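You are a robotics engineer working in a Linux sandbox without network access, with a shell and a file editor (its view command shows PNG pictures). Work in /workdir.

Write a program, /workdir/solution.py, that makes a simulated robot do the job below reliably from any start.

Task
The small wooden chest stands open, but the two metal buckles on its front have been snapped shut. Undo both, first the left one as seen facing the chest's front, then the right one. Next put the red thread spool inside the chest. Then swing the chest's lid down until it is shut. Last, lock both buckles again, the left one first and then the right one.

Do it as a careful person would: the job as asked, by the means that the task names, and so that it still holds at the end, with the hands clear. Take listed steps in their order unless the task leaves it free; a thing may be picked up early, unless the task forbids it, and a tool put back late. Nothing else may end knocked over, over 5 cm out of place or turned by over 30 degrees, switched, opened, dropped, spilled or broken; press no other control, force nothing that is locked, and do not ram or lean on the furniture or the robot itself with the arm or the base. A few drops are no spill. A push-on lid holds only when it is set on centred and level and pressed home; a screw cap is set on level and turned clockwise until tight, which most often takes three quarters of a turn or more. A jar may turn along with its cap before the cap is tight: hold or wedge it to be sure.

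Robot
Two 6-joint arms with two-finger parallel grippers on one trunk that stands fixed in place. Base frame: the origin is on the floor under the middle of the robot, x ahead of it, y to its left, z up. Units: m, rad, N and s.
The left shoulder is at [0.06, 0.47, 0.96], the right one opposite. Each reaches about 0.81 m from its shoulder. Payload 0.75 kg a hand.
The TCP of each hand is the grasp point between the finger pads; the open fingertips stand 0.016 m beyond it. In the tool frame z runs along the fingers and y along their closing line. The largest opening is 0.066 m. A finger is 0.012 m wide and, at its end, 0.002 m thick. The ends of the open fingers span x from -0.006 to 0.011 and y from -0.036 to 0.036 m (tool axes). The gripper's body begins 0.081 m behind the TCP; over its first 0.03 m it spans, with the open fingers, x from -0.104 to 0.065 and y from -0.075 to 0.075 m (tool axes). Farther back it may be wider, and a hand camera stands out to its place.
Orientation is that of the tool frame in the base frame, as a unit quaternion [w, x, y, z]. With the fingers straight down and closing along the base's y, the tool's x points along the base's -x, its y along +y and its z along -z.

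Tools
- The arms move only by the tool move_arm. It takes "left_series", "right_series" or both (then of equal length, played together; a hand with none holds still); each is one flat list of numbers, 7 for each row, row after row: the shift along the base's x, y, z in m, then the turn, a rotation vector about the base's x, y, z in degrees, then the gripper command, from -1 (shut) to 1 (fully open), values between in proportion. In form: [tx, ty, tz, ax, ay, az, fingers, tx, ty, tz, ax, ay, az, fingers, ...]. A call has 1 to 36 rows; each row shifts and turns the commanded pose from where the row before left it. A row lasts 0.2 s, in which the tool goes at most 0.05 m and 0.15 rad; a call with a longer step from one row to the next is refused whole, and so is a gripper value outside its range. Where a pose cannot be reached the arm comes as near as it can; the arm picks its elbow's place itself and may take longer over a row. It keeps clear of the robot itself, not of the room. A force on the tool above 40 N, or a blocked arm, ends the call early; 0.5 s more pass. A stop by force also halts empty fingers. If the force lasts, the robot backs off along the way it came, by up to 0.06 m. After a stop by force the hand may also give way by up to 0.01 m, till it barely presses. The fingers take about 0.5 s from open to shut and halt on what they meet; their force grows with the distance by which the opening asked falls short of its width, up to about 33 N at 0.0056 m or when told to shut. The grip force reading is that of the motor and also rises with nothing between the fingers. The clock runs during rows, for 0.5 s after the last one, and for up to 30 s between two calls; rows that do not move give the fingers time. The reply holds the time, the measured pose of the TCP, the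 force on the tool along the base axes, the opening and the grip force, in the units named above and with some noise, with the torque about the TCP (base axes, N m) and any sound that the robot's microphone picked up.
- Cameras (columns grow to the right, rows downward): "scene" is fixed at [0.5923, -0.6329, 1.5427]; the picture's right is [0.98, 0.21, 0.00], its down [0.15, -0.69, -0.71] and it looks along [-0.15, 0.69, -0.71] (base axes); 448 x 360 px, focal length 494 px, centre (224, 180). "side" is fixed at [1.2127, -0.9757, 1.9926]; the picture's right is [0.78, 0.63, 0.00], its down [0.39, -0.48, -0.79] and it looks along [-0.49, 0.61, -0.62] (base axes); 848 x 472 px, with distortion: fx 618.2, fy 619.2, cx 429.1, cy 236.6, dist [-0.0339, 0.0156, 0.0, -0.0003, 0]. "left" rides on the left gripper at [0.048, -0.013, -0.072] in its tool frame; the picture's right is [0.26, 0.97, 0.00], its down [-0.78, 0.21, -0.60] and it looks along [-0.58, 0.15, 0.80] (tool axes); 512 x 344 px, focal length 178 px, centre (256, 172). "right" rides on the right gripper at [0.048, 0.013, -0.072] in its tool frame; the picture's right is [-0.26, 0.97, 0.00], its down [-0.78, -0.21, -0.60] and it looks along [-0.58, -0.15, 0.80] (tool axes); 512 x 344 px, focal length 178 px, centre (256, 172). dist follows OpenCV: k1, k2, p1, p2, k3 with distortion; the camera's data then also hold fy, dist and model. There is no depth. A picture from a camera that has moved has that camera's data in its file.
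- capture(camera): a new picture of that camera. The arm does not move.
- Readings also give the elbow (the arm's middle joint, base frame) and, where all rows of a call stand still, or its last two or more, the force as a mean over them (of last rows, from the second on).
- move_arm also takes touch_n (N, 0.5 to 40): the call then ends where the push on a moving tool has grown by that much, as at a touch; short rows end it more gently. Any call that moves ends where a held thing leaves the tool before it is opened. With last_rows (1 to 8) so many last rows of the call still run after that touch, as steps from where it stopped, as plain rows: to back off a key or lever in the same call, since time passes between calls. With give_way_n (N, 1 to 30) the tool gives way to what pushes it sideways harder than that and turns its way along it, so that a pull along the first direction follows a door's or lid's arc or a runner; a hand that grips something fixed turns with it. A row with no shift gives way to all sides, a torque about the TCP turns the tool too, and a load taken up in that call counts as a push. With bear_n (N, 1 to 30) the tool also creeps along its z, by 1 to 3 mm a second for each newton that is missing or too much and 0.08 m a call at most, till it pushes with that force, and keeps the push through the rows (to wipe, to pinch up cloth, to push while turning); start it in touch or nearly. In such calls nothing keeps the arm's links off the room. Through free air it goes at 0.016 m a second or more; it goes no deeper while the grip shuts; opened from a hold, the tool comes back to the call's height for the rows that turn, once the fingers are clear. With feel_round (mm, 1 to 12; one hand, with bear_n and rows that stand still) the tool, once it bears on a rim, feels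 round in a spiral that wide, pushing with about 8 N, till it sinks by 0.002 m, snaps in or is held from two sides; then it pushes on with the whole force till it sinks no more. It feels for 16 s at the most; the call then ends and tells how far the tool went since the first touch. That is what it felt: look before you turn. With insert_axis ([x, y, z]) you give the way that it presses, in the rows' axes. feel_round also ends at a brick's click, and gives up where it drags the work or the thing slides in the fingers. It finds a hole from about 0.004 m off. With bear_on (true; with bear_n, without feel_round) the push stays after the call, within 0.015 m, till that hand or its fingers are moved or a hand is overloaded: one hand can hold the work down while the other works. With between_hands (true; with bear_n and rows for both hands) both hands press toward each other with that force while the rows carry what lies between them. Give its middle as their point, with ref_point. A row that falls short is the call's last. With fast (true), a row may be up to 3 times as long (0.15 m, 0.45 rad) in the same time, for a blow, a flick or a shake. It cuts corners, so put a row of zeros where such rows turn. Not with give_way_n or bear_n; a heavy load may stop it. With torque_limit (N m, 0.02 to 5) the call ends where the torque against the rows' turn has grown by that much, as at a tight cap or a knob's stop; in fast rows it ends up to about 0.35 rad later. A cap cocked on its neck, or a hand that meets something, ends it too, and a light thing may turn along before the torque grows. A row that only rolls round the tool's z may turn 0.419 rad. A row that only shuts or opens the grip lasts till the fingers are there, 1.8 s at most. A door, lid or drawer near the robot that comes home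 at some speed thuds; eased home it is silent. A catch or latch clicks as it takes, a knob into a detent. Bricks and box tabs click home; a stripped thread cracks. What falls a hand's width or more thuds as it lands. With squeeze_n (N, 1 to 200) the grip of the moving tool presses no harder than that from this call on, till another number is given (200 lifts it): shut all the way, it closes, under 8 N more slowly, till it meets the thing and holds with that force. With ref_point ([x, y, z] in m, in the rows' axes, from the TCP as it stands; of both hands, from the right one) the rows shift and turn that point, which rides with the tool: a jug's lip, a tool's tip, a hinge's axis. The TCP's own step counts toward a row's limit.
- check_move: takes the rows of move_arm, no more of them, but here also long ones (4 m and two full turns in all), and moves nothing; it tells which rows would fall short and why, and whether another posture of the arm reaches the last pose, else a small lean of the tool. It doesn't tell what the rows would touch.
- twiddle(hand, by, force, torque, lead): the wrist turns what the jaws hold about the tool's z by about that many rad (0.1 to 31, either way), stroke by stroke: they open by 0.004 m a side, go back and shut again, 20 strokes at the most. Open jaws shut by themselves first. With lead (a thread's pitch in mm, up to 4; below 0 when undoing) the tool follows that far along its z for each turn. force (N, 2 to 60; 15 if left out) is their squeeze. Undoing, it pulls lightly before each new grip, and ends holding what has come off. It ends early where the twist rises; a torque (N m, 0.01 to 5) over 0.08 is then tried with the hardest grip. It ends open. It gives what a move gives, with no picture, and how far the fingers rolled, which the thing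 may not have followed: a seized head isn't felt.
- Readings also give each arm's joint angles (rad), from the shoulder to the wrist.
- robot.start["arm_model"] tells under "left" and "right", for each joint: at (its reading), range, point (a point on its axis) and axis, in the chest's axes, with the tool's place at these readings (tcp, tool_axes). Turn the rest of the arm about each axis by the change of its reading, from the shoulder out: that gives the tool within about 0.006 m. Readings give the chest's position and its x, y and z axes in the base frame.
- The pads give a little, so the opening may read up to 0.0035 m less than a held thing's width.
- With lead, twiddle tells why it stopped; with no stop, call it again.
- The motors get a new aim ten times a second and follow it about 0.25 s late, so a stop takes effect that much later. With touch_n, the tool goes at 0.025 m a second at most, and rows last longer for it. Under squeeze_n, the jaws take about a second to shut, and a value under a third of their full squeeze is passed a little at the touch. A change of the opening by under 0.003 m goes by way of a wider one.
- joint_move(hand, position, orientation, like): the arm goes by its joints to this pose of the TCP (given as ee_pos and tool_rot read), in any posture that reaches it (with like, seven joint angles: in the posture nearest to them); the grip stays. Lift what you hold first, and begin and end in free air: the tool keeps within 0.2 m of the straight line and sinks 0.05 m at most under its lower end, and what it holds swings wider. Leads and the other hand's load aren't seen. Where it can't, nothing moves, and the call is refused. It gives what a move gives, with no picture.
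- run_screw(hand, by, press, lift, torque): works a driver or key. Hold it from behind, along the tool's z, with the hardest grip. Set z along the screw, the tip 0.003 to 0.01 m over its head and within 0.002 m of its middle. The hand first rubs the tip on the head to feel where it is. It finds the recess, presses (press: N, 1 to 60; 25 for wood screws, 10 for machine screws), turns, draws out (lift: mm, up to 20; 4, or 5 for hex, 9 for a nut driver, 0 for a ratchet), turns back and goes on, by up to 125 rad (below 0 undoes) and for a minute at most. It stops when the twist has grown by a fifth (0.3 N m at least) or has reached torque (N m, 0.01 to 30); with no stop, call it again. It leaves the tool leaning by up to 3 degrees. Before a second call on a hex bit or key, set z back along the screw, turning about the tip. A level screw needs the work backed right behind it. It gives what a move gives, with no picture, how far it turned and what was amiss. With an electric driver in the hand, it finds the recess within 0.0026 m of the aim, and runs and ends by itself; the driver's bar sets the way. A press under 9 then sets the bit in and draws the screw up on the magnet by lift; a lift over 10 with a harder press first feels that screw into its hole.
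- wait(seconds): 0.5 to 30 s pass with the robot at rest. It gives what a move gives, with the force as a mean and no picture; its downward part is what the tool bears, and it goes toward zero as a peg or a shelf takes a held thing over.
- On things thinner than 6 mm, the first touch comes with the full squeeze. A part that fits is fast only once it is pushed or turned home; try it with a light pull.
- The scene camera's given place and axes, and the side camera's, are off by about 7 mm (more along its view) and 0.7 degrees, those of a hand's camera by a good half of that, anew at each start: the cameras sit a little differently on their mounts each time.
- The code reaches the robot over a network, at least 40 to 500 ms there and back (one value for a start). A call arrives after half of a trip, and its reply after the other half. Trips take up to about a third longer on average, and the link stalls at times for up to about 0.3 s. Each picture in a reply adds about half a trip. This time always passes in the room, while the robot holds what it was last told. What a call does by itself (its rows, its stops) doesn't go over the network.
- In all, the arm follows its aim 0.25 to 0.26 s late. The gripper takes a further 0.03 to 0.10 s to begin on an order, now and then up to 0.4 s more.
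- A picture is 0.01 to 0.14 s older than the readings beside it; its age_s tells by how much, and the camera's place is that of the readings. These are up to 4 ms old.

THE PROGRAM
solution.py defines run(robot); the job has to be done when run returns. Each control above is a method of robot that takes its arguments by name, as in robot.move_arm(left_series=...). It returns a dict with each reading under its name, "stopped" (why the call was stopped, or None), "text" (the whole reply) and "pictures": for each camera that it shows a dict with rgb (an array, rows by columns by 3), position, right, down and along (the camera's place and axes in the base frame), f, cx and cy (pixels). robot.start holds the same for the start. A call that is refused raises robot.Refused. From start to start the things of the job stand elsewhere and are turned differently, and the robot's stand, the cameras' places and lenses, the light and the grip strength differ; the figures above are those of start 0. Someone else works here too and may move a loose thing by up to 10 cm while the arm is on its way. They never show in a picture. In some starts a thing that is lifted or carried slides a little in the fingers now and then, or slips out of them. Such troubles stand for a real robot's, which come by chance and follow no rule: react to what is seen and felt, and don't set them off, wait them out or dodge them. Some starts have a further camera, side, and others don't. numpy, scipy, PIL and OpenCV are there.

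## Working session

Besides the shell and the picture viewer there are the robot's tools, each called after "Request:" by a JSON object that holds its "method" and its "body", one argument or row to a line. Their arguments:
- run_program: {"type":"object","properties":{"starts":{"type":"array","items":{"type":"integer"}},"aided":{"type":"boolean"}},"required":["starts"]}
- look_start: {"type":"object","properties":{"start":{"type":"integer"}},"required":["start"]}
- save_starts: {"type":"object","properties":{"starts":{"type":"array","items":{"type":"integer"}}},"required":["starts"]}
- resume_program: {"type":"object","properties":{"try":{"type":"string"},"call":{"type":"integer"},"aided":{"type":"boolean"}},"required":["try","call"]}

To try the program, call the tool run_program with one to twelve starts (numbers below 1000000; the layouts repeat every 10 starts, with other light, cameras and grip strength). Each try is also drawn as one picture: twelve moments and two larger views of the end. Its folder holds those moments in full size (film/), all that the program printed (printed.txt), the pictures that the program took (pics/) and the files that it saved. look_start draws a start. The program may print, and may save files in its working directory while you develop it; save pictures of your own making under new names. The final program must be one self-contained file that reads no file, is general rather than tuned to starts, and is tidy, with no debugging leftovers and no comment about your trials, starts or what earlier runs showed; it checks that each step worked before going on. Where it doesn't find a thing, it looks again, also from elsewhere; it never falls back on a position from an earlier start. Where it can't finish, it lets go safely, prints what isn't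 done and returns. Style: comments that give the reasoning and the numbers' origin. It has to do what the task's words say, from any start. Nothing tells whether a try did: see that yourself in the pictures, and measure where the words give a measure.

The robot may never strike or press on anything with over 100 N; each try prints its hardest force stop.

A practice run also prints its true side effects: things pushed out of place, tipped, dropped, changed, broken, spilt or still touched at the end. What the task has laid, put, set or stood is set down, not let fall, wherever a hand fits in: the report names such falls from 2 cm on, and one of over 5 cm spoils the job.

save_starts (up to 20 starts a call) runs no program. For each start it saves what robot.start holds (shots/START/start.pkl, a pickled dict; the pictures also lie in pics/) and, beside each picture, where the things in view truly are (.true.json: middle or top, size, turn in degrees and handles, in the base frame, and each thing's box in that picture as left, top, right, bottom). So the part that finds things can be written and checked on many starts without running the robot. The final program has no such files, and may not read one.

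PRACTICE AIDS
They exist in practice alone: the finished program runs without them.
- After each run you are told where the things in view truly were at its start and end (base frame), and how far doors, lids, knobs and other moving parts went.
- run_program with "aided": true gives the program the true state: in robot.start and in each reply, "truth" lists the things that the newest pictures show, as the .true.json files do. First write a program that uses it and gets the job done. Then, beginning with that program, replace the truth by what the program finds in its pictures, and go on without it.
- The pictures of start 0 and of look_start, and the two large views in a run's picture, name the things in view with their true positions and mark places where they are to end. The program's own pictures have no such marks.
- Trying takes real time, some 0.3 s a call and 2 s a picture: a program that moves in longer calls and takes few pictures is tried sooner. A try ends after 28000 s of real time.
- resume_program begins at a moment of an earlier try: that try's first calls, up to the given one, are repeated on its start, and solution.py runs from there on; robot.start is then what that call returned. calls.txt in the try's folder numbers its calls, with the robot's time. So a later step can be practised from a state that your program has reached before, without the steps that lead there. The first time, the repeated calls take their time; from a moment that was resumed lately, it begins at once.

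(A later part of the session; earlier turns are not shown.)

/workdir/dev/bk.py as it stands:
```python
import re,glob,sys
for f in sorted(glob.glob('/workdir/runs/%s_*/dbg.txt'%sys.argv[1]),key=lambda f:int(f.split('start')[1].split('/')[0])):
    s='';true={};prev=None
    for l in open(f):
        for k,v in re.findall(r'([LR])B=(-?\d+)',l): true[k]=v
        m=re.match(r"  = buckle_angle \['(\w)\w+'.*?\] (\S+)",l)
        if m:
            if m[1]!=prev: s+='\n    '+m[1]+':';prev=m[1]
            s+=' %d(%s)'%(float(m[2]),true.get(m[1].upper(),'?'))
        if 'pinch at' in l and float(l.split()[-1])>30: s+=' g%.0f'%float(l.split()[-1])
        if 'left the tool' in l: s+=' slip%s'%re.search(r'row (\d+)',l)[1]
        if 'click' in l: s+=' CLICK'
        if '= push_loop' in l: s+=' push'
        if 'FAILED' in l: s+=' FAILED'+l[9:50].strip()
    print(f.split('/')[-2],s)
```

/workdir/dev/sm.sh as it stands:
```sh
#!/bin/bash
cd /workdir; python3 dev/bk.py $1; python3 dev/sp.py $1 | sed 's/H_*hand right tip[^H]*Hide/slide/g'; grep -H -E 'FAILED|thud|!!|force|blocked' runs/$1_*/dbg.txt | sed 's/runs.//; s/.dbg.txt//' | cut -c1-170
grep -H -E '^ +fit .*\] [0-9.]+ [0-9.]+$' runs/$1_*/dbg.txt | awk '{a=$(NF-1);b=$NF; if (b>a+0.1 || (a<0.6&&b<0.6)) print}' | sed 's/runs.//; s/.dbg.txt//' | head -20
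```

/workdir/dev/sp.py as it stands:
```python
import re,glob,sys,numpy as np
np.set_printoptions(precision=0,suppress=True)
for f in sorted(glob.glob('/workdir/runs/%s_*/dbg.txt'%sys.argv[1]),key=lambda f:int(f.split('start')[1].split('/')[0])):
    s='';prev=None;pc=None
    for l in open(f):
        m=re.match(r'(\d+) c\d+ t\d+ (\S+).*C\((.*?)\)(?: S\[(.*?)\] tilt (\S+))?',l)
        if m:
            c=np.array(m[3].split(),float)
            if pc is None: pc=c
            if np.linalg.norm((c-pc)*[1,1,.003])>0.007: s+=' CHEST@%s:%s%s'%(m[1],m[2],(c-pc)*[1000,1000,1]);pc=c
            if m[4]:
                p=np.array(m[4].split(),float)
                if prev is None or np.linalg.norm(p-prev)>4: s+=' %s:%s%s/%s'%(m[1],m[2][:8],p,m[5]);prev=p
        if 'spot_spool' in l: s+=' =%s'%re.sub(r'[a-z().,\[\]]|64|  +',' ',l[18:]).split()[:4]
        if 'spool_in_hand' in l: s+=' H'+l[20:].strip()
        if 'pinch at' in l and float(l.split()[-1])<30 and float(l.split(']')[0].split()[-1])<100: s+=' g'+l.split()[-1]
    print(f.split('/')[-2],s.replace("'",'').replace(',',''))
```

Request:
{"method": "run_program", "body": {
  "starts": [33,38,40,41,42,44,45,46,47,49,53,58],
  "aided": true
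}}

```text
start 33: the program ran to its end; ended at 265 s after 178 calls; force stops 0; side effects: none; picture: runs/021_start33/film.png
truly, at the start (base frame, m): left chest buckle middle [0.347, 0.129, 0.842], turned to 170.0 degrees (shut 170.0, open 0.0); right chest buckle middle [0.588, -0.101, 0.842], turned to 170.0 degrees (shut 170.0, open 0.0); thread spool middle [0.373, -0.012, 0.781], turned -82.0 degrees; wooden chest middle [0.532, 0.081, 0.833], turned -44.0 degrees; chest lid middle [0.615, 0.168, 0.992], turned to 95.0 degrees (shut 0.0, open 95.0); sponge middle [0.389, 0.615, 1.029]; left lid strap middle [0.482, 0.263, 1.039], turned to 88.0 degrees (shut 0.0, open -100.0); water jug middle [0.275, 0.785, 1.085], turned 155.0 degrees; top right pine drawer middle [0.454, 0.663, 0.872], slid to 0.0 (shut 0.0, open 0.3); left chest handle middle [0.355, 0.215, 0.845], turned to -0.2 degrees (shut -50.0, open 78.0)
truly, at the end (base frame, m): left chest buckle middle [0.349, 0.13, 0.842], turned to 170.0 degrees (shut 170.0, open 0.0); right chest buckle middle [0.589, -0.101, 0.842], turned to 170.0 degrees (shut 170.0, open 0.0); thread spool middle [0.576, -0.001, 0.893], turned -73.0 degrees; wooden chest middle [0.533, 0.082, 0.833], turned -44.0 degrees; chest lid middle [0.534, 0.082, 0.932], turned to -0.0 degrees (shut 0.0, open 95.0); right lid strap middle [0.591, -0.099, 0.861], turned to 0.6 degrees (shut 0.0, open -100.0); sponge middle [0.389, 0.615, 1.029]; notions box lid middle [0.611, 0.008, 0.863], turned -44.0 degrees; right chest handle middle [0.664, -0.079, 0.829], turned to -50.0 degrees (shut -50.0, open 78.0); notions box middle [0.611, 0.008, 0.845], turned -44.0 degrees; notions box lid middle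 [0.611, 0.008, 0.811], turned -44.0 degrees; water jug middle [0.275, 0.785, 1.085], turned 155.0 degrees; notions box middle [0.515, 0.1, 0.793], turned -44.0 degrees; left lid strap middle [0.351, 0.132, 0.861], turned to -0.0 degrees (shut 0.0, open -100.0); top right pine drawer middle [0.454, 0.663, 0.872], slid to 0.0 (shut 0.0, open 0.3); left chest handle middle [0.356, 0.216, 0.844], turned to -1.8 degrees (shut -50.0, open 78.0)
truly, parts that move: left chest buckle turns from 170 (shut) to 0 (open) degrees: 170 at the start, -0 to 170 on the way, 170 at the end; right chest buckle turns from 170 (shut) to 0 (open) degrees: 170 at the start, 3.9 to 170 on the way, 170 at the end; chest lid turns from 0 (shut) to 95 (open) degrees: 95 at the start, -0 to 95 on the way, -0 at the end; left lid strap turns from 0 (shut) to -100 (open) degrees: 88 at the start, -55.3 to 88.4 on the way, -0 at the end; top right pine drawer slides from 0 (shut) to 300 (open) mm: 0 at the start, 0 to 0 on the way, 0 at the end; left chest handle turns from -50 (shut) to 78 (open) degrees: -0.2 at the start, -1.8 to -0.2 on the way, -1.8 at the end; right chest handle turns from -50 (shut) to 78 (open) degrees: -50 at the start, -50 to -50 on the way, -50 at the end; right lid strap turns from 0 (shut) to -100 (open) degrees: 88 at the start, -44.7 to 88.4 on the way, 0.6 at the end
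The job is done.

start 38: the program ran to its end; ended at 297 s after 185 calls; force stops 0; side effects: none; picture: runs/021_start38/film.png
truly, at the start (base frame, m): left chest buckle middle [0.311, 0.094, 0.842], turned to 170.0 degrees (shut 170.0, open 0.0); right chest buckle middle [0.546, -0.142, 0.842], turned to 170.0 degrees (shut 170.0, open 0.0); thread spool middle [0.38, -0.025, 0.781], turned -173.0 degrees; wooden chest middle [0.495, 0.042, 0.833], turned -45.0 degrees; chest lid middle [0.579, 0.127, 0.992], turned to 95.0 degrees (shut 0.0, open 95.0); left lid strap middle [0.449, 0.225, 1.039], turned to 88.0 degrees (shut 0.0, open -100.0); left chest handle middle [0.32, 0.18, 0.845], turned to -0.2 degrees (shut -50.0, open 78.0)
truly, at the end (base frame, m): left chest buckle middle [0.312, 0.095, 0.842], turned to 170.0 degrees (shut 170.0, open 0.0); right chest buckle middle [0.546, -0.143, 0.842], turned to 170.0 degrees (shut 170.0, open 0.0); thread spool middle [0.536, -0.041, 0.893], turned -163.0 degrees; wooden chest middle [0.495, 0.041, 0.833], turned -45.0 degrees; chest lid middle [0.496, 0.042, 0.932], turned to -0.0 degrees (shut 0.0, open 95.0); right lid strap middle [0.548, -0.141, 0.861], turned to 0.5 degrees (shut 0.0, open -100.0); sponge middle [0.389, 0.615, 1.029]; notions box lid middle [0.571, -0.034, 0.863], turned -45.0 degrees; right chest handle middle [0.621, -0.123, 0.829], turned to -50.0 degrees (shut -50.0, open 78.0); water jug middle [0.276, 0.785, 1.085], turned 155.0 degrees; notions box middle [0.478, 0.06, 0.793], turned -45.0 degrees; left lid strap middle [0.314, 0.096, 0.861], turned to 0.3 degrees (shut 0.0, open -100.0); top right pine drawer middle [0.454, 0.663, 0.872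], slid to 0.0 (shut 0.0, open 0.3)
truly, parts that move: left chest buckle turns from 170 (shut) to 0 (open) degrees: 170 at the start, 1 to 170 on the way, 170 at the end; right chest buckle turns from 170 (shut) to 0 (open) degrees: 170 at the start, -0 to 170 on the way, 170 at the end; chest lid turns from 0 (shut) to 95 (open) degrees: 95 at the start, -0 to 95 on the way, -0 at the end; left lid strap turns from 0 (shut) to -100 (open) degrees: 88 at the start, -23.8 to 89.4 on the way, 0.3 at the end; left chest handle turns from -50 (shut) to 78 (open) degrees: -0.2 at the start, -1.9 to -0.2 on the way, -1.9 at the end; top right pine drawer slides from 0 (shut) to 300 (open) mm: 0 at the start, 0 to 0 on the way, 0 at the end; right chest handle turns from -50 (shut) to 78 (open) degrees: -50 at the start, -50 to -50 on the way, -50 at the end; right lid strap turns from 0 (shut) to -100 (open) degrees: 88 at the start, -47.5 to 89.3 on the way, 0.5 at the end
The job is done.

start 40: the program ran to its end; ended at 292 s after 187 calls; force stops 0; side effects: none; picture: runs/021_start40/film.png
truly, at the start (base frame, m): left chest buckle middle [0.382, 0.023, 0.842], turned to 170.0 degrees (shut 170.0, open 0.0); right chest buckle middle [0.617, -0.212, 0.842], turned to 170.0 degrees (shut 170.0, open 0.0); thread spool middle [0.439, -0.073, 0.781], turned -19.0 degrees; wooden chest middle [0.565, -0.029, 0.833], turned -45.0 degrees; chest lid middle [0.65, 0.056, 0.992], turned to 95.0 degrees (shut 0.0, open 95.0); sponge middle [0.46, 0.544, 1.029]; water jug middle [0.346, 0.714, 1.085], turned 155.0 degrees; top right pine drawer middle [0.525, 0.592, 0.872], slid to 0.0 (shut 0.0, open 0.3); left lid strap middle [0.52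, 0.154, 1.039], turned to 88.0 degrees (shut 0.0, open -100.0); kettle switch middle [0.227, 0.881, 1.051], turned to 0.0 degrees (shut 0.0, open 14.0); spray bottle trigger middle [0.582, 0.8, 1.238], turned to -0.0 degrees (shut 0.0, open 20.0)
truly, at the end (base frame, m): left chest buckle middle [0.382, 0.022, 0.842], turned to 170.0 degrees (shut 170.0, open 0.0); right chest buckle middle [0.618, -0.213, 0.842], turned to 169.9 degrees (shut 170.0, open 0.0); thread spool middle [0.604, -0.116, 0.893], turned 1.0 degrees; wooden chest middle [0.566, -0.029, 0.833], turned -45.0 degrees; chest lid middle [0.566, -0.029, 0.932], turned to -0.0 degrees (shut 0.0, open 95.0); right lid strap middle [0.62, -0.211, 0.861], turned to -0.2 degrees (shut 0.0, open -100.0); sponge middle [0.46, 0.544, 1.029]; water jug middle [0.346, 0.714, 1.085], turned 155.0 degrees; notions box lid middle [0.642, -0.104, 0.863], turned -45.0 degrees; right chest handle middle [0.693, -0.192, 0.829], turned to -50.0 degrees (shut -50.0, open 78.0); notions box middle [0.548, -0.011, 0.793], turned -45.0 degrees; left lid strap middle [0.384, 0.024, 0.861], turned to 0.6 degrees (shut 0.0, open -100.0); top right pine drawer middle [0.525, 0.592, 0.872], slid to 0.0 (shut 0.0, open 0.3)
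truly, parts that move: left chest buckle turns from 170 (shut) to 0 (open) degrees: 170 at the start, 1.1 to 170 on the way, 170 at the end; right chest buckle turns from 170 (shut) to 0 (open) degrees: 170 at the start, -0 to 170 on the way, 169.9 at the end; chest lid turns from 0 (shut) to 95 (open) degrees: 95 at the start, -0 to 95 on the way, -0 at the end; top right pine drawer slides from 0 (shut) to 300 (open) mm: 0 at the start, 0 to 0 on the way, 0 at the end; left lid strap turns from 0 (shut) to -100 (open) degrees: 88 at the start, -21.3 to 88.4 on the way, 0.6 at the end; kettle switch turns from 0 (shut) to 14 (open) degrees: 0 at the start, 0 to 0 on the way, 0 at the end; spray bottle trigger turns from 0 (shut) to 20 (open) degrees: -0 at the start, -0 to -0 on the way, -0 at the end; left chest handle turns from -50 (shut) to 78 (open) degrees: -0.2 at the start, -1.9 to -0.2 on the way, -1.9 at the end
The job is done.

start 41: the program ran to its end; ended at 314 s after 187 calls; force stops 0; side effects: none; picture: runs/021_start41/film.png
truly, at the start (base frame, m): left chest buckle middle [0.417, 0.059, 0.842], turned to 170.0 degrees (shut 170.0, open 0.0); right chest buckle middle [0.652, -0.177, 0.842], turned to 170.0 degrees (shut 170.0, open 0.0); thread spool middle [0.537, -0.122, 0.781], turned -174.0 degrees; wooden chest middle [0.601, 0.007, 0.833], turned -45.0 degrees; chest lid middle [0.685, 0.091, 0.992], turned to 95.0 degrees (shut 0.0, open 95.0); sponge middle [0.495, 0.58, 1.029]; water jug middle [0.382, 0.75, 1.085], turned 155.0 degrees; left lid strap middle [0.555, 0.19, 1.039], turned to 88.0 degrees (shut 0.0, open -100.0); top right pine drawer middle [0.56, 0.628, 0.872], slid to 0.0 (shut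 0.0, open 0.3)
truly, at the end (base frame, m): left chest buckle middle [0.418, 0.059, 0.842], turned to 170.0 degrees (shut 170.0, open 0.0); right chest buckle middle [0.653, -0.177, 0.842], turned to 169.9 degrees (shut 170.0, open 0.0); thread spool middle [0.64, -0.074, 0.893], turned 176.0 degrees; wooden chest middle [0.602, 0.007, 0.833], turned -45.0 degrees; chest lid middle [0.602, 0.008, 0.932], turned to -0.0 degrees (shut 0.0, open 95.0); right lid strap middle [0.655, -0.175, 0.861], turned to 0.6 degrees (shut 0.0, open -100.0); notions box lid middle [0.678, -0.068, 0.863], turned -45.0 degrees; sponge middle [0.495, 0.58, 1.029]; right chest handle middle [0.728, -0.156, 0.829], turned to -50.0 degrees (shut -50.0, open 78.0); water jug middle [0.382, 0.75, 1.085], turned 155.0 degrees; notions box middle [0.584, 0.026, 0.793], turned -45.0 degrees; left lid strap middle [0.42, 0.061, 0.861], turned to -0.1 degrees (shut 0.0, open -100.0); top right pine drawer middle [0.56, 0.628, 0.872], slid to 0.0 (shut 0.0, open 0.3)
truly, parts that move: left chest buckle turns from 170 (shut) to 0 (open) degrees: 170 at the start, -0 to 170 on the way, 170 at the end; right chest buckle turns from 170 (shut) to 0 (open) degrees: 170 at the start, -0 to 170 on the way, 169.9 at the end; chest lid turns from 0 (shut) to 95 (open) degrees: 95 at the start, -0 to 95 on the way, -0 at the end; left lid strap turns from 0 (shut) to -100 (open) degrees: 88 at the start, -53.2 to 88.4 on the way, -0.1 at the end; top right pine drawer slides from 0 (shut) to 300 (open) mm: 0 at the start, 0 to 0 on the way, 0 at the end; left chest handle turns from -50 (shut) to 78 (open) degrees: -0.2 at the start, -2.1 to -0.2 on the way, -2.1 at the end; right chest handle turns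 from -50 (shut) to 78 (open) degrees: -50 at the start, -50 to -50 on the way, -50 at the end; right lid strap turns from 0 (shut) to -100 (open) degrees: 88 at the start, -31 to 88.4 on the way, 0.6 at the end
The job is done.

start 42: the program ran to its end; ended at 305 s after 193 calls; force stops 0; side effects: none; picture: runs/021_start42/film.png
truly, at the start (base frame, m): left chest buckle middle [0.415, 0.063, 0.842], turned to 170.0 degrees (shut 170.0, open 0.0); right chest buckle middle [0.651, -0.172, 0.842], turned to 170.0 degrees (shut 170.0, open 0.0); thread spool middle [0.519, -0.078, 0.781], turned -67.0 degrees; wooden chest middle [0.598, 0.012, 0.833], turned -45.0 degrees; chest lid middle [0.683, 0.096, 0.992], turned to 95.0 degrees (shut 0.0, open 95.0); sponge middle [0.46, 0.544, 1.029]; water jug middle [0.346, 0.714, 1.085], turned 155.0 degrees; left lid strap middle [0.552, 0.194, 1.039], turned to 88.0 degrees (shut 0.0, open -100.0); top right pine drawer middle [0.525, 0.592, 0.872], slid to 0.0 (shut 0.0, open 0.3); kettle switch middle [0.227, 0.881, 1.051], turned to 0.0 degrees (shut 0.0, open 14.0); spray bottle trigger middle [0.582, 0.8, 1.238], turned to -0.0 degrees (shut 0.0, open 20.0)
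truly, at the end (base frame, m): left chest buckle middle [0.416, 0.064, 0.842], turned to 170.0 degrees (shut 170.0, open 0.0); right chest buckle middle [0.651, -0.172, 0.842], turned to 169.9 degrees (shut 170.0, open 0.0); thread spool middle [0.637, -0.07, 0.893], turned -77.0 degrees; wooden chest middle [0.6, 0.012, 0.833], turned -45.0 degrees; chest lid middle [0.6, 0.012, 0.932], turned to -0.0 degrees (shut 0.0, open 95.0); right lid strap middle [0.654, -0.17, 0.861], turned to 0.6 degrees (shut 0.0, open -100.0); sponge middle [0.46, 0.544, 1.029]; notions box lid middle [0.676, -0.063, 0.863], turned -45.0 degrees; water jug middle [0.346, 0.714, 1.085], turned 155.0 degrees; right chest handle middle [0.727, -0.152, 0.829], turned to -50.0 degrees (shut -50.0, open 78.0); notions box middle [0.582, 0.03, 0.793], turned -45.0 degrees; left lid strap middle [0.418, 0.066, 0.861], turned to 0.1 degrees (shut 0.0, open -100.0); top right pine drawer middle [0.525, 0.592, 0.872], slid to 0.0 (shut 0.0, open 0.3); kettle switch middle [0.227, 0.881, 1.051], turned to 0.0 degrees (shut 0.0, open 14.0)
truly, parts that move: left chest buckle turns from 170 (shut) to 0 (open) degrees: 170 at the start, -0 to 170 on the way, 170 at the end; right chest buckle turns from 170 (shut) to 0 (open) degrees: 170 at the start, 0 to 170 on the way, 169.9 at the end; chest lid turns from 0 (shut) to 95 (open) degrees: 95 at the start, -0 to 95 on the way, -0 at the end; left lid strap turns from 0 (shut) to -100 (open) degrees: 88 at the start, -28.8 to 88.7 on the way, 0.1 at the end; top right pine drawer slides from 0 (shut) to 300 (open) mm: 0 at the start, 0 to 0 on the way, 0 at the end; kettle switch turns from 0 (shut) to 14 (open) degrees: 0 at the start, 0 to 0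 on the way, 0 at the end; spray bottle trigger turns from 0 (shut) to 20 (open) degrees: -0 at the start, -0 to -0 on the way, -0 at the end; left chest handle turns from -50 (shut) to 78 (open) degrees: -0.2 at the start, -1.9 to -0.2 on the way, -1.9 at the end
The job is done.

start 44: the program ran to its end; ended at 365 s after 221 calls; force stops 0; side effects: none; picture: runs/021_start44/film.png
truly, at the start (base frame, m): left chest buckle middle [0.417, 0.059, 0.842], turned to 170.0 degrees (shut 170.0, open 0.0); right chest buckle middle [0.652, -0.177, 0.842], turned to 170.0 degrees (shut 170.0, open 0.0); thread spool middle [0.472, -0.042, 0.781], turned 163.0 degrees; wooden chest middle [0.601, 0.007, 0.833], turned -45.0 degrees; chest lid middle [0.685, 0.091, 0.992], turned to 95.0 degrees (shut 0.0, open 95.0); sponge middle [0.495, 0.58, 1.029]; water jug middle [0.382, 0.75, 1.085], turned 155.0 degrees; left lid strap middle [0.555, 0.19, 1.039], turned to 88.0 degrees (shut 0.0, open -100.0); top right pine drawer middle [0.56, 0.628, 0.872], slid to 0.0 (shut 0.0, open 0.3)
truly, at the end (base frame, m): left chest buckle middle [0.419, 0.061, 0.842], turned to 170.0 degrees (shut 170.0, open 0.0); right chest buckle middle [0.652, -0.176, 0.842], turned to 169.9 degrees (shut 170.0, open 0.0); thread spool middle [0.638, -0.077, 0.893], turned -177.0 degrees; wooden chest middle [0.602, 0.008, 0.833], turned -45.0 degrees; chest lid middle [0.602, 0.008, 0.932], turned to -0.0 degrees (shut 0.0, open 95.0); right lid strap middle [0.655, -0.174, 0.861], turned to 0.6 degrees (shut 0.0, open -100.0); sponge middle [0.495, 0.58, 1.029]; notions box lid middle [0.678, -0.068, 0.863], turned -45.0 degrees; right chest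 handle middle [0.728, -0.156, 0.829], turned to -50.0 degrees (shut -50.0, open 78.0); notions box lid middle [0.678, -0.068, 0.811], turned -45.0 degrees; water jug middle [0.382, 0.75, 1.085], turned 155.0 degrees; notions box middle [0.584, 0.026, 0.793], turned -45.0 degrees; left lid strap middle [0.421, 0.063, 0.861], turned to 0.5 degrees (shut 0.0, open -100.0); top right pine drawer middle [0.56, 0.628, 0.872], slid to 0.0 (shut 0.0, open 0.3)
truly, parts that move: left chest buckle turns from 170 (shut) to 0 (open) degrees: 170 at the start, -0 to 170 on the way, 170 at the end; right chest buckle turns from 170 (shut) to 0 (open) degrees: 170 at the start, 0.3 to 170 on the way, 169.9 at the end; chest lid turns from 0 (shut) to 95 (open) degrees: 95 at the start, -0 to 95 on the way, -0 at the end; left lid strap turns from 0 (shut) to -100 (open) degrees: 88 at the start, -29.5 to 89.5 on the way, 0.5 at the end; top right pine drawer slides from 0 (shut) to 300 (open) mm: 0 at the start, 0 to 0 on the way, 0 at the end; left chest handle turns from -50 (shut) to 78 (open) degrees: -0.2 at the start, -2.5 to -0.2 on the way, -2.5 at the end; right chest handle turns from -50 (shut) to 78 (open) degrees: -50 at the start, -50 to -50 on the way, -50 at the end; right lid strap turns from 0 (shut) to -100 (open) degrees: 88 at the start, -16.9 to 89.5 on the way, 0.6 at the end
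The job is done.

start 45: the program ran to its end; ended at 265 s after 174 calls; force stops 0; side effects: none; picture: runs/021_start45/film.png
truly, at the start (base frame, m): left chest buckle middle [0.382, 0.023, 0.842], turned to 170.0 degrees (shut 170.0, open 0.0); right chest buckle middle [0.617, -0.212, 0.842], turned to 170.0 degrees (shut 170.0, open 0.0); thread spool middle [0.385, -0.032, 0.781], turned -76.0 degrees; wooden chest middle [0.565, -0.028, 0.833], turned -45.0 degrees; chest lid middle [0.65, 0.056, 0.992], turned to 95.0 degrees (shut 0.0, open 95.0); sponge middle [0.459, 0.545, 1.029]; water jug middle [0.346, 0.714, 1.085], turned 155.0 degrees; top right pine drawer middle [0.525, 0.592, 0.872], slid to 0.0 (shut 0.0, open 0.3); left lid strap middle [0.52, 0.154, 1.039], turned to 88.0 degrees (shut 0.0, open -100.0); spray bottle trigger middle [0.582, 0.801, 1.238], turned to -0.0 degrees (shut 0.0, open 20.0); kettle switch middle [0.227, 0.881, 1.051], turned to 0.0 degrees (shut 0.0, open 14.0)
truly, at the end (base frame, m): left chest buckle middle [0.383, 0.024, 0.842], turned to 170.0 degrees (shut 170.0, open 0.0); right chest buckle middle [0.618, -0.212, 0.842], turned to 170.0 degrees (shut 170.0, open 0.0); thread spool middle [0.604, -0.113, 0.893], turned -67.0 degrees; wooden chest middle [0.566, -0.028, 0.833], turned -45.0 degrees; chest lid middle [0.567, -0.028, 0.932], turned to -0.0 degrees (shut 0.0, open 95.0); right lid strap middle [0.62, -0.21, 0.861], turned to 0.1 degrees (shut 0.0, open -100.0); sponge middle [0.459, 0.545, 1.029]; notions box lid middle [0.642, -0.104, 0.863], turned -45.0 degrees; water jug middle [0.346, 0.714, 1.085], turned 155.0 degrees; right chest handle middle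 [0.693, -0.192, 0.829], turned to -50.0 degrees (shut -50.0, open 78.0); notions box middle [0.549, -0.01, 0.793], turned -45.0 degrees; left lid strap middle [0.385, 0.026, 0.861], turned to 0.2 degrees (shut 0.0, open -100.0); top right pine drawer middle [0.525, 0.592, 0.872], slid to 0.0 (shut 0.0, open 0.3)
truly, parts that move: left chest buckle turns from 170 (shut) to 0 (open) degrees: 170 at the start, 4.4 to 170 on the way, 170 at the end; right chest buckle turns from 170 (shut) to 0 (open) degrees: 170 at the start, 5.5 to 170 on the way, 170 at the end; chest lid turns from 0 (shut) to 95 (open) degrees: 95 at the start, -0 to 95 on the way, -0 at the end; top right pine drawer slides from 0 (shut) to 300 (open) mm: 0 at the start, 0 to 0 on the way, 0 at the end; left lid strap turns from 0 (shut) to -100 (open) degrees: 88 at the start, -31.7 to 88.4 on the way, 0.2 at the end; spray bottle trigger turns from 0 (shut) to 20 (open) degrees: -0 at the start, -0 to -0 on the way, -0 at the end; kettle switch turns from 0 (shut) to 14 (open) degrees: 0 at the start, 0 to 0 on the way, 0 at the end; left chest handle turns from -50 (shut) to 78 (open) degrees: -0.2 at the start, -1.8 to -0.2 on the way, -1.8 at the end
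The job is done.

start 46: the program ran to its end; ended at 373 s after 200 calls; force stops 0; side effects: none; picture: runs/021_start46/film.png
truly, at the start (base frame, m): left chest buckle middle [0.382, 0.023, 0.842], turned to 170.0 degrees (shut 170.0, open 0.0); right chest buckle middle [0.617, -0.212, 0.842], turned to 170.0 degrees (shut 170.0, open 0.0); thread spool middle [0.518, -0.155, 0.781], turned 87.0 degrees; wooden chest middle [0.565, -0.029, 0.833], turned -45.0 degrees; chest lid middle [0.65, 0.056, 0.992], turned to 95.0 degrees (shut 0.0, open 95.0); sponge middle [0.46, 0.544, 1.029]; water jug middle [0.346, 0.714, 1.085], turned 155.0 degrees; top right pine drawer middle [0.525, 0.592, 0.872], slid to 0.0 (shut 0.0, open 0.3); left lid strap middle [0.52, 0.154, 1.039], turned to 88.0 degrees (shut 0.0, open -100.0); kettle switch middle [0.227, 0.881, 1.051], turned to 0.0 degrees (shut 0.0, open 14.0); spray bottle middle [0.615, 0.785, 1.148], turned -25.0 degrees
truly, at the end (base frame, m): left chest buckle middle [0.382, 0.021, 0.842], turned to 170.0 degrees (shut 170.0, open 0.0); right chest buckle middle [0.617, -0.215, 0.842], turned to 169.9 degrees (shut 170.0, open 0.0); thread spool middle [0.602, -0.114, 0.893], turned 76.0 degrees; wooden chest middle [0.565, -0.031, 0.833], turned -45.0 degrees; chest lid middle [0.566, -0.031, 0.932], turned to -0.0 degrees (shut 0.0, open 95.0); right lid strap middle [0.619, -0.213, 0.861], turned to 0.6 degrees (shut 0.0, open -100.0); sponge middle [0.46, 0.544, 1.029]; notions box lid middle [0.642, -0.107, 0.863], turned -45.0 degrees; right chest handle middle [0.692, -0.195, 0.829], turned to -50.0 degrees (shut -50.0, open 78.0); water jug middle [0.346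, 0.714, 1.085], turned 155.0 degrees; notions box middle [0.548, -0.013, 0.793], turned -45.0 degrees; left lid strap middle [0.384, 0.023, 0.861], turned to 0.5 degrees (shut 0.0, open -100.0); top right pine drawer middle [0.525, 0.592, 0.872], slid to 0.0 (shut 0.0, open 0.3)
truly, parts that move: left chest buckle turns from 170 (shut) to 0 (open) degrees: 170 at the start, -0 to 170 on the way, 170 at the end; right chest buckle turns from 170 (shut) to 0 (open) degrees: 170 at the start, 2.4 to 170 on the way, 169.9 at the end; chest lid turns from 0 (shut) to 95 (open) degrees: 95 at the start, -0 to 95 on the way, -0 at the end; top right pine drawer slides from 0 (shut) to 300 (open) mm: 0 at the start, 0 to 0 on the way, 0 at the end; left lid strap turns from 0 (shut) to -100 (open) degrees: 88 at the start, -16.2 to 88.5 on the way, 0.5 at the end; kettle switch turns from 0 (shut) to 14 (open) degrees: 0 at the start, 0 to 0 on the way, 0 at the end; left chest handle turns from -50 (shut) to 78 (open) degrees: -0.2 at the start, -2.3 to -0.2 on the way, -2.3 at the end; right chest handle turns from -50 (shut) to 78 (open) degrees: -50 at the start, -50 to -50 on the way, -50 at the end
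The job is done.

start 47: the program ran to its end; ended at 339 s after 189 calls; force stops 0; side effects: none; picture: runs/021_start47/film.png
truly, at the start (base frame, m): left chest buckle middle [0.382, 0.023, 0.842], turned to 170.0 degrees (shut 170.0, open 0.0); right chest buckle middle [0.617, -0.212, 0.842], turned to 170.0 degrees (shut 170.0, open 0.0); thread spool middle [0.552, -0.205, 0.781], turned 58.0 degrees; wooden chest middle [0.565, -0.029, 0.833], turned -45.0 degrees; chest lid middle [0.65, 0.056, 0.992], turned to 95.0 degrees (shut 0.0, open 95.0); sponge middle [0.46, 0.544, 1.029]; water jug middle [0.346, 0.714, 1.085], turned 155.0 degrees; top right pine drawer middle [0.525, 0.592, 0.872], slid to 0.0 (shut 0.0, open 0.3); left lid strap middle [0.52, 0.154, 1.039], turned to 88.0 degrees (shut 0.0, open -100.0); spray bottle trigger middle [0.582, 0.8, 1.238], turned to -0.0 degrees (shut 0.0, open 20.0); kettle switch middle [0.227, 0.881, 1.051], turned to 0.0 degrees (shut 0.0, open 14.0)
truly, at the end (base frame, m): left chest buckle middle [0.382, 0.025, 0.842], turned to 170.0 degrees (shut 170.0, open 0.0); right chest buckle middle [0.616, -0.212, 0.842], turned to 169.9 degrees (shut 170.0, open 0.0); thread spool middle [0.605, -0.11, 0.893], turned 57.0 degrees; wooden chest middle [0.565, -0.028, 0.833], turned -45.0 degrees; chest lid middle [0.566, -0.028, 0.932], turned to -0.0 degrees (shut 0.0, open 95.0); right lid strap middle [0.618, -0.21, 0.861], turned to 0.6 degrees (shut 0.0, open -100.0); sponge middle [0.46, 0.544, 1.029]; water jug middle [0.346, 0.714, 1.085], turned 155.0 degrees; notions box lid middle [0.641, -0.104, 0.863], turned -45.0 degrees; right chest handle middle [0.691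, -0.193, 0.829], turned to -50.0 degrees (shut -50.0, open 78.0); notions box middle [0.548, -0.01, 0.793], turned -45.0 degrees; left lid strap middle [0.384, 0.027, 0.861], turned to 0.5 degrees (shut 0.0, open -100.0); top right pine drawer middle [0.525, 0.592, 0.872], slid to 0.0 (shut 0.0, open 0.3); kettle switch middle [0.227, 0.881, 1.051], turned to 0.0 degrees (shut 0.0, open 14.0)
truly, parts that move: left chest buckle turns from 170 (shut) to 0 (open) degrees: 170 at the start, 0.5 to 170 on the way, 170 at the end; right chest buckle turns from 170 (shut) to 0 (open) degrees: 170 at the start, 3.4 to 170 on the way, 169.9 at the end; chest lid turns from 0 (shut) to 95 (open) degrees: 95 at the start, -0 to 95 on the way, -0 at the end; top right pine drawer slides from 0 (shut) to 300 (open) mm: 0 at the start, 0 to 0 on the way, 0 at the end; left lid strap turns from 0 (shut) to -100 (open) degrees: 88 at the start, -49 to 88.5 on the way, 0.5 at the end; spray bottle trigger turns from 0 (shut) to 20 (open) degrees: -0 at the start, -0 to -0 on the way, -0 at the end; kettle switch turns from 0 (shut) to 14 (open) degrees: 0 at the start, 0 to 0 on the way, 0 at the end; left chest handle turns from -50 (shut) to 78 (open) degrees: -0.2 at the start, -2.2 to -0.2 on the way, -2.2 at the end
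The job is done.

start 49: the program ran to its end; ended at 296 s after 176 calls; force stops 0; side effects: none; picture: runs/021_start49/film.png
truly, at the start (base frame, m): left chest buckle middle [0.382, 0.023, 0.842], turned to 170.0 degrees (shut 170.0, open 0.0); right chest buckle middle [0.617, -0.212, 0.842], turned to 170.0 degrees (shut 170.0, open 0.0); thread spool middle [0.419, -0.071, 0.781], turned 122.0 degrees; wooden chest middle [0.565, -0.028, 0.833], turned -45.0 degrees; chest lid middle [0.65, 0.056, 0.992], turned to 95.0 degrees (shut 0.0, open 95.0); sponge middle [0.459, 0.545, 1.029]; water jug middle [0.346, 0.714, 1.085], turned 155.0 degrees; top right pine drawer middle [0.525, 0.592, 0.872], slid to 0.0 (shut 0.0, open 0.3); left lid strap middle [0.52, 0.154, 1.039], turned to 88.0 degrees (shut 0.0, open -100.0); kettle switch middle [0.227, 0.881, 1.051], turned to 0.0 degrees (shut 0.0, open 14.0); left chest handle middle [0.391, 0.109, 0.845], turned to -0.2 degrees (shut -50.0, open 78.0); spray bottle trigger middle [0.582, 0.801, 1.238], turned to -0.0 degrees (shut 0.0, open 20.0); spray bottle middle [0.615, 0.785, 1.148], turned -25.0 degrees
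truly, at the end (base frame, m): left chest buckle middle [0.382, 0.023, 0.842], turned to 170.0 degrees (shut 170.0, open 0.0); right chest buckle middle [0.617, -0.213, 0.842], turned to 170.0 degrees (shut 170.0, open 0.0); thread spool middle [0.603, -0.113, 0.893], turned 131.0 degrees; wooden chest middle [0.566, -0.029, 0.833], turned -45.0 degrees; chest lid middle [0.566, -0.028, 0.932], turned to -0.0 degrees (shut 0.0, open 95.0); right lid strap middle [0.619, -0.211, 0.861], turned to 0.0 degrees (shut 0.0, open -100.0); sponge middle [0.459, 0.545, 1.029]; water jug middle [0.346, 0.714, 1.085], turned 155.0 degrees; notions box lid middle [0.642, -0.104, 0.863], turned -45.0 degrees; right chest handle middle [0.693, -0.192, 0.829], turned to -50.0 degrees (shut -50.0, open 78.0); notions box middle [0.548, -0.01, 0.793], turned -45.0 degrees; left lid strap middle [0.385, 0.026, 0.861], turned to 0.6 degrees (shut 0.0, open -100.0); top right pine drawer middle [0.525, 0.592, 0.872], slid to 0.0 (shut 0.0, open 0.3)
truly, parts that move: left chest buckle turns from 170 (shut) to 0 (open) degrees: 170 at the start, 3.2 to 170 on the way, 170 at the end; right chest buckle turns from 170 (shut) to 0 (open) degrees: 170 at the start, 1.5 to 170 on the way, 170 at the end; chest lid turns from 0 (shut) to 95 (open) degrees: 95 at the start, -0 to 95 on the way, -0 at the end; top right pine drawer slides from 0 (shut) to 300 (open) mm: 0 at the start, 0 to 0 on the way, 0 at the end; left lid strap turns from 0 (shut) to -100 (open) degrees: 88 at the start, -36.7 to 88.6 on the way, 0.6 at the end; kettle switch turns from 0 (shut) to 14 (open) degrees: 0 at the start, 0 to 0 on the way, 0 at the end; left chest handle turns from -50 (shut) to 78 (open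) degrees: -0.2 at the start, -1.8 to -0.2 on the way, -1.8 at the end; spray bottle trigger turns from 0 (shut) to 20 (open) degrees: -0 at the start, -0 to -0 on the way, -0 at the end
The job is done.

start 53: the program ran to its end; ended at 308 s after 176 calls; force stops 0; side effects: none; picture: runs/021_start53/film.png
truly, at the start (base frame, m): left chest buckle middle [0.347, 0.129, 0.842], turned to 170.0 degrees (shut 170.0, open 0.0); right chest buckle middle [0.588, -0.101, 0.842], turned to 170.0 degrees (shut 170.0, open 0.0); thread spool middle [0.373, -0.012, 0.781], turned -82.0 degrees; wooden chest middle [0.532, 0.081, 0.833], turned -44.0 degrees; chest lid middle [0.615, 0.167, 0.992], turned to 95.0 degrees (shut 0.0, open 95.0); left lid strap middle [0.482, 0.263, 1.039], turned to 88.0 degrees (shut 0.0, open -100.0); left chest handle middle [0.355, 0.215, 0.845], turned to -0.2 degrees (shut -50.0, open 78.0)
truly, at the end (base frame, m): left chest buckle middle [0.348, 0.127, 0.842], turned to 170.0 degrees (shut 170.0, open 0.0); right chest buckle middle [0.59, -0.102, 0.842], turned to 170.0 degrees (shut 170.0, open 0.0); thread spool middle [0.577, -0.001, 0.893], turned -74.0 degrees; wooden chest middle [0.533, 0.08, 0.833], turned -44.0 degrees; chest lid middle [0.534, 0.08, 0.932], turned to -0.0 degrees (shut 0.0, open 95.0); right lid strap middle [0.592, -0.101, 0.861], turned to 0.2 degrees (shut 0.0, open -100.0); sponge middle [0.389, 0.615, 1.029]; notions box lid middle [0.612, 0.007, 0.863], turned -44.0 degrees; right chest handle middle [0.664, -0.08, 0.829], turned to -50.0 degrees (shut -50.0, open 78.0); water jug middle [0.276, 0.785, 1.085], turned 155.0 degrees; notions box middle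 [0.515, 0.098, 0.793], turned -44.0 degrees; left lid strap middle [0.351, 0.129, 0.861], turned to 0.5 degrees (shut 0.0, open -100.0); top right pine drawer middle [0.454, 0.663, 0.872], slid to 0.0 (shut 0.0, open 0.3); left chest handle middle [0.356, 0.213, 0.844], turned to -2.0 degrees (shut -50.0, open 78.0)
truly, parts that move: left chest buckle turns from 170 (shut) to 0 (open) degrees: 170 at the start, 2 to 170 on the way, 170 at the end; right chest buckle turns from 170 (shut) to 0 (open) degrees: 170 at the start, 4.7 to 170 on the way, 170 at the end; chest lid turns from 0 (shut) to 95 (open) degrees: 95 at the start, -0 to 95 on the way, -0 at the end; left lid strap turns from 0 (shut) to -100 (open) degrees: 88 at the start, -56.4 to 88.8 on the way, 0.5 at the end; left chest handle turns from -50 (shut) to 78 (open) degrees: -0.2 at the start, -2 to -0.2 on the way, -2 at the end; top right pine drawer slides from 0 (shut) to 300 (open) mm: 0 at the start, 0 to 0 on the way, 0 at the end; right chest handle turns from -50 (shut) to 78 (open) degrees: -50 at the start, -50 to -50 on the way, -50 at the end; right lid strap turns from 0 (shut) to -100 (open) degrees: 88 at the start, -47.9 to 88.9 on the way, 0.2 at the end
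The job is done.

start 58: the program ran to its end; ended at 268 s after 174 calls; force stops 0; side effects: none; picture: runs/021_start58/film.png
truly, at the start (base frame, m): left chest buckle middle [0.311, 0.094, 0.842], turned to 170.0 degrees (shut 170.0, open 0.0); right chest buckle middle [0.546, -0.142, 0.842], turned to 170.0 degrees (shut 170.0, open 0.0); thread spool middle [0.38, -0.025, 0.781], turned -173.0 degrees; wooden chest middle [0.495, 0.042, 0.833], turned -45.0 degrees; chest lid middle [0.579, 0.127, 0.992], turned to 95.0 degrees (shut 0.0, open 95.0); left lid strap middle [0.449, 0.225, 1.039], turned to 88.0 degrees (shut 0.0, open -100.0); left chest handle middle [0.32, 0.18, 0.845], turned to -0.2 degrees (shut -50.0, open 78.0)
truly, at the end (base frame, m): left chest buckle middle [0.315, 0.091, 0.842], turned to 170.0 degrees (shut 170.0, open 0.0); right chest buckle middle [0.551, -0.144, 0.842], turned to 169.9 degrees (shut 170.0, open 0.0); thread spool middle [0.539, -0.045, 0.893], turned -164.0 degrees; wooden chest middle [0.499, 0.039, 0.833], turned -45.0 degrees; chest lid middle [0.499, 0.04, 0.932], turned to -0.0 degrees (shut 0.0, open 95.0); right lid strap middle [0.553, -0.142, 0.861], turned to -0.0 degrees (shut 0.0, open -100.0); sponge middle [0.389, 0.615, 1.029]; notions box lid middle [0.575, -0.036, 0.863], turned -45.0 degrees; right chest handle middle [0.626, -0.124, 0.829], turned to -50.0 degrees (shut -50.0, open 78.0); notions box lid middle [0.575, -0.036, 0.811], turned -45.0 degrees; water jug middle [0.276, 0.785, 1.085], turned 155.0 degrees; notions box middle [0.481, 0.058, 0.793], turned -45.0 degrees; top right pine drawer middle [0.454, 0.663, 0.872], slid to 0.0 (shut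 0.0, open 0.3); left lid strap middle [0.317, 0.093, 0.861], turned to 0.5 degrees (shut 0.0, open -100.0); left chest handle middle [0.325, 0.177, 0.844], turned to -2.0 degrees (shut -50.0, open 78.0)
truly, parts that move: left chest buckle turns from 170 (shut) to 0 (open) degrees: 170 at the start, 0.2 to 170 on the way, 170 at the end; right chest buckle turns from 170 (shut) to 0 (open) degrees: 170 at the start, 2 to 170 on the way, 169.9 at the end; chest lid turns from 0 (shut) to 95 (open) degrees: 95 at the start, -0 to 95 on the way, -0 at the end; left lid strap turns from 0 (shut) to -100 (open) degrees: 88 at the start, -46.5 to 89.1 on the way, 0.5 at the end; left chest handle turns from -50 (shut) to 78 (open) degrees: -0.2 at the start, -2 to -0.2 on the way, -2 at the end; top right pine drawer slides from 0 (shut) to 300 (open) mm: 0 at the start, 0 to 0 on the way, 0 at the end; right chest handle turns from -50 (shut) to 78 (open) degrees: -50 at the start, -50 to -50 on the way, -50 at the end; right lid strap turns from 0 (shut) to -100 (open) degrees: 88 at the start, -39.4 to 89.2 on the way, -0 at the end
The job is done.
```

```bash
cd /workdir && export OMP_NUM_THREADS=1 && cp -r src dev/src_021 && bash dev/sm.sh 021 | grep -v "0:search" | tr '\n' ' ' | sed 's/ 021_/\n021_/g; s/  */ /g' | cut -c1-330; for f in runs/021_*/dbg.txt; do grep -B3 "= lid_angle" $f | grep -E "lid_angle|scene" | grep -oE "L=[-0-9]+|\[\] [0-9.]+" | awk '{printf "%s ", $0}' | sed 's/L=\([-0-9]*\) L=[-0-9]* /\1/g; s/\[\] /→/g'; grep "mount" $f | awk '{printf "%s%s ", substr($2,1,1), $NF=="True"?"T":"f"}'; tail -1 $f; done
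```

```text
021_start33 l: 168(170) g37 slip6 109(110) push 3(2) r: 167(170) g37 99(100) push 7(5) l: 4(2) g37 122(125) CLICK push 164(170) r: 5(4) g37 121(123) CLICK push 165(170)
021_start38 l: 167(170) g37 105(107) push 11(8) r: 172(170) g36 99(99) push 1(0) l: 13(8) g37 slip7 7(1) g37 117(121) CLICK push 162(170) r: 2(0) g37 120(122) CLICK push 164(170)
021_start40 l: 168(170) g37 102(102) push 2(2) r: 170(170) g38 102(102) push 0(1) l: 4(2) g38 120(121) CLICK push 165(170) r: 2(1) g38 slip7 28(23) g37 116(117) CLICK push 166(170)
021_start41 l: 166(170) g38 102(105) push 7(4) r: 169(170) g38 slip6 106(107) push 2(1) l: 8(4) g37 106(109) CLICK push 164(170) r: 3(1) g38 slip7 28(25) g38 115(118) CLICK push 163(170)
021_start42 l: 168(170) g37 slip4 138(140) g38 104(106) push 6(2) r: 166(170) g37 101(102) push 4(2) FAILEDthe right hand's camera doesn't show the l: 7(2) g37 110(113) CLICK push 164(170) r: 4(2) g38 114(115) CLICK push 167(170)
021_start44 l: 168(170) g37 102(104) push 2(0) r: 170(170) g36 102(103) push 0(0) FAILEDthe lid hasn't followed the left hand [' l: 5(0) g37 slip10 4(0) g37 116(118) CLICK push 164(170) r: 1(0) g37 slip7 25(22) g37 114(115) CLICK push 166(170)
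021_start45 l: 168(170) g38 95(97) push 7(4) r: 167(170) g38 99(102) push 10(6) l: 9(4) g38 111(114) CLICK push 164(170) r: 10(6) g37 116(118) CLICK push 163(170)
021_start46 l: 167(170) g37 96(98) push 3(2) r: 166(170) g37 98(100) push 6(2) l: 5(2) g38 slip9 2(0) g37 120(123) CLICK push 163(170) r: 4(2) g38 slip7 27(25) g37 119(118) CLICK push 172(170)
021_start47 l: 167(170) g38 99(100) push 4(3) r: 166(170) g37 101(101) push 3(4) l: 4(2) g37 124(125) CLICK push 168(170) r: 1(3) g38 slip8 20(22) g38 116(115) CLICK push 171(170)
021_start49 l: 168(170) g37 97(98) push 4(4) r: 167(170) g37 122(123) push 3(2) l: 5(4) g37 114(117) CLICK push 165(170) r: 5(2) g38 120(121) CLICK push 165(170)
021_start53 l: 168(170) g37 100(102) push 4(4) r: 168(170) g38 95(96) push 6(6) l: 5(3) g37 113(116) CLICK push 164(170) r: 9(6) g37 117(119) CLICK push 164(170)
021_start58 l: 170(170) g38 102(102) push 0(1) r: 172(170) g38 101(100) push 1(2) l: 0(1) g37 118(119) CLICK push 164(170) r: 1(2) g37 128(129) CLICK push 168(170)
021_start41: ! 107 move_arm lower_lid t 196.1 ['heard: thud']
021_start42: ! 118 move_arm lower_lid t 200.5 ['heard: thud']
021_start42: FAILED the right hand's camera doesn't show the chest where it was ['run', 'run', 'persist', 'swing_buckle', 'locate']
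021_start44: FAILED the lid hasn't followed the left hand ['run', 'run', 'persist', 'shut_lid', 'take_right_strap']
021_start44: ! 128 move_arm withdraw t 234.0 ['heard: thud']
021_start44: ! 147 move_arm pull_loop t 268.1 ['heard: thud', 'stopped in row 10 (right hand): the held thing left the tool; the commanded pose is now the measured one'
021_start33: fit 0.55 [0. 0. 0.] 0.55 0.57
021_start38: fit 0.54 [0. 0. 0.] 0.54 0.58
021_start42: fit 0.55 [0. 0. 0.] 0.55 0.56
021_start46: fit 0.57 [0. 0. 0.] 0.57 0.57
021_start47: fit 0.51 [0. 0. 0.] 0.51 0.45
021_start49: fit 0.57 [0. 0. 0.] 0.57 0.47 
L=95 →95.0 L=40 →42.0 L=-0 →0.0 rf rf rT lf lf cpu 52
L=95 →95.0 L=37 →39.0 L=-0 →0.0 rf rf rT lf lf cpu 54
L=95 →95.0 L=43 →43.0 L=-0 →0.0 rf rf rT lf lf cpu 51
L=95 →95.0 L=46 →47.0 L=-0 →0.0 rf rf rT lf lf cpu 54
L=95 →95.0 L=41 →42.0 L=-0 →0.0 rf rf rT lf lf cpu 53
L=95 →95.0 L=33 →34.0 L=33 →34.0 L=35 →35.0 L=-0 →0.0 rf rf rT lf lf lT cpu 68
L=95 →95.0 L=42 →41.0 L=-0 →0.0 rf rf rT lf lf cpu 55
L=95 →95.0 L=35 →37.0 L=-0 →0.0 rf rf rT lf lf cpu 53
L=95 →95.0 L=39 →40.0 L=-0 →0.0 rf rf rT lf lf cpu 54
L=95 →95.0 L=40 →41.0 L=-0 →0.0 rf rf rT lf lf cpu 54
L=95 →95.0 L=43 →45.0 L=-0 →0.0 rf rf rT lf lf cpu 50
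L=95 →95.0 L=53 →54.0 L=-0 →0.0 rf rf rT lf lf cpu 49
```

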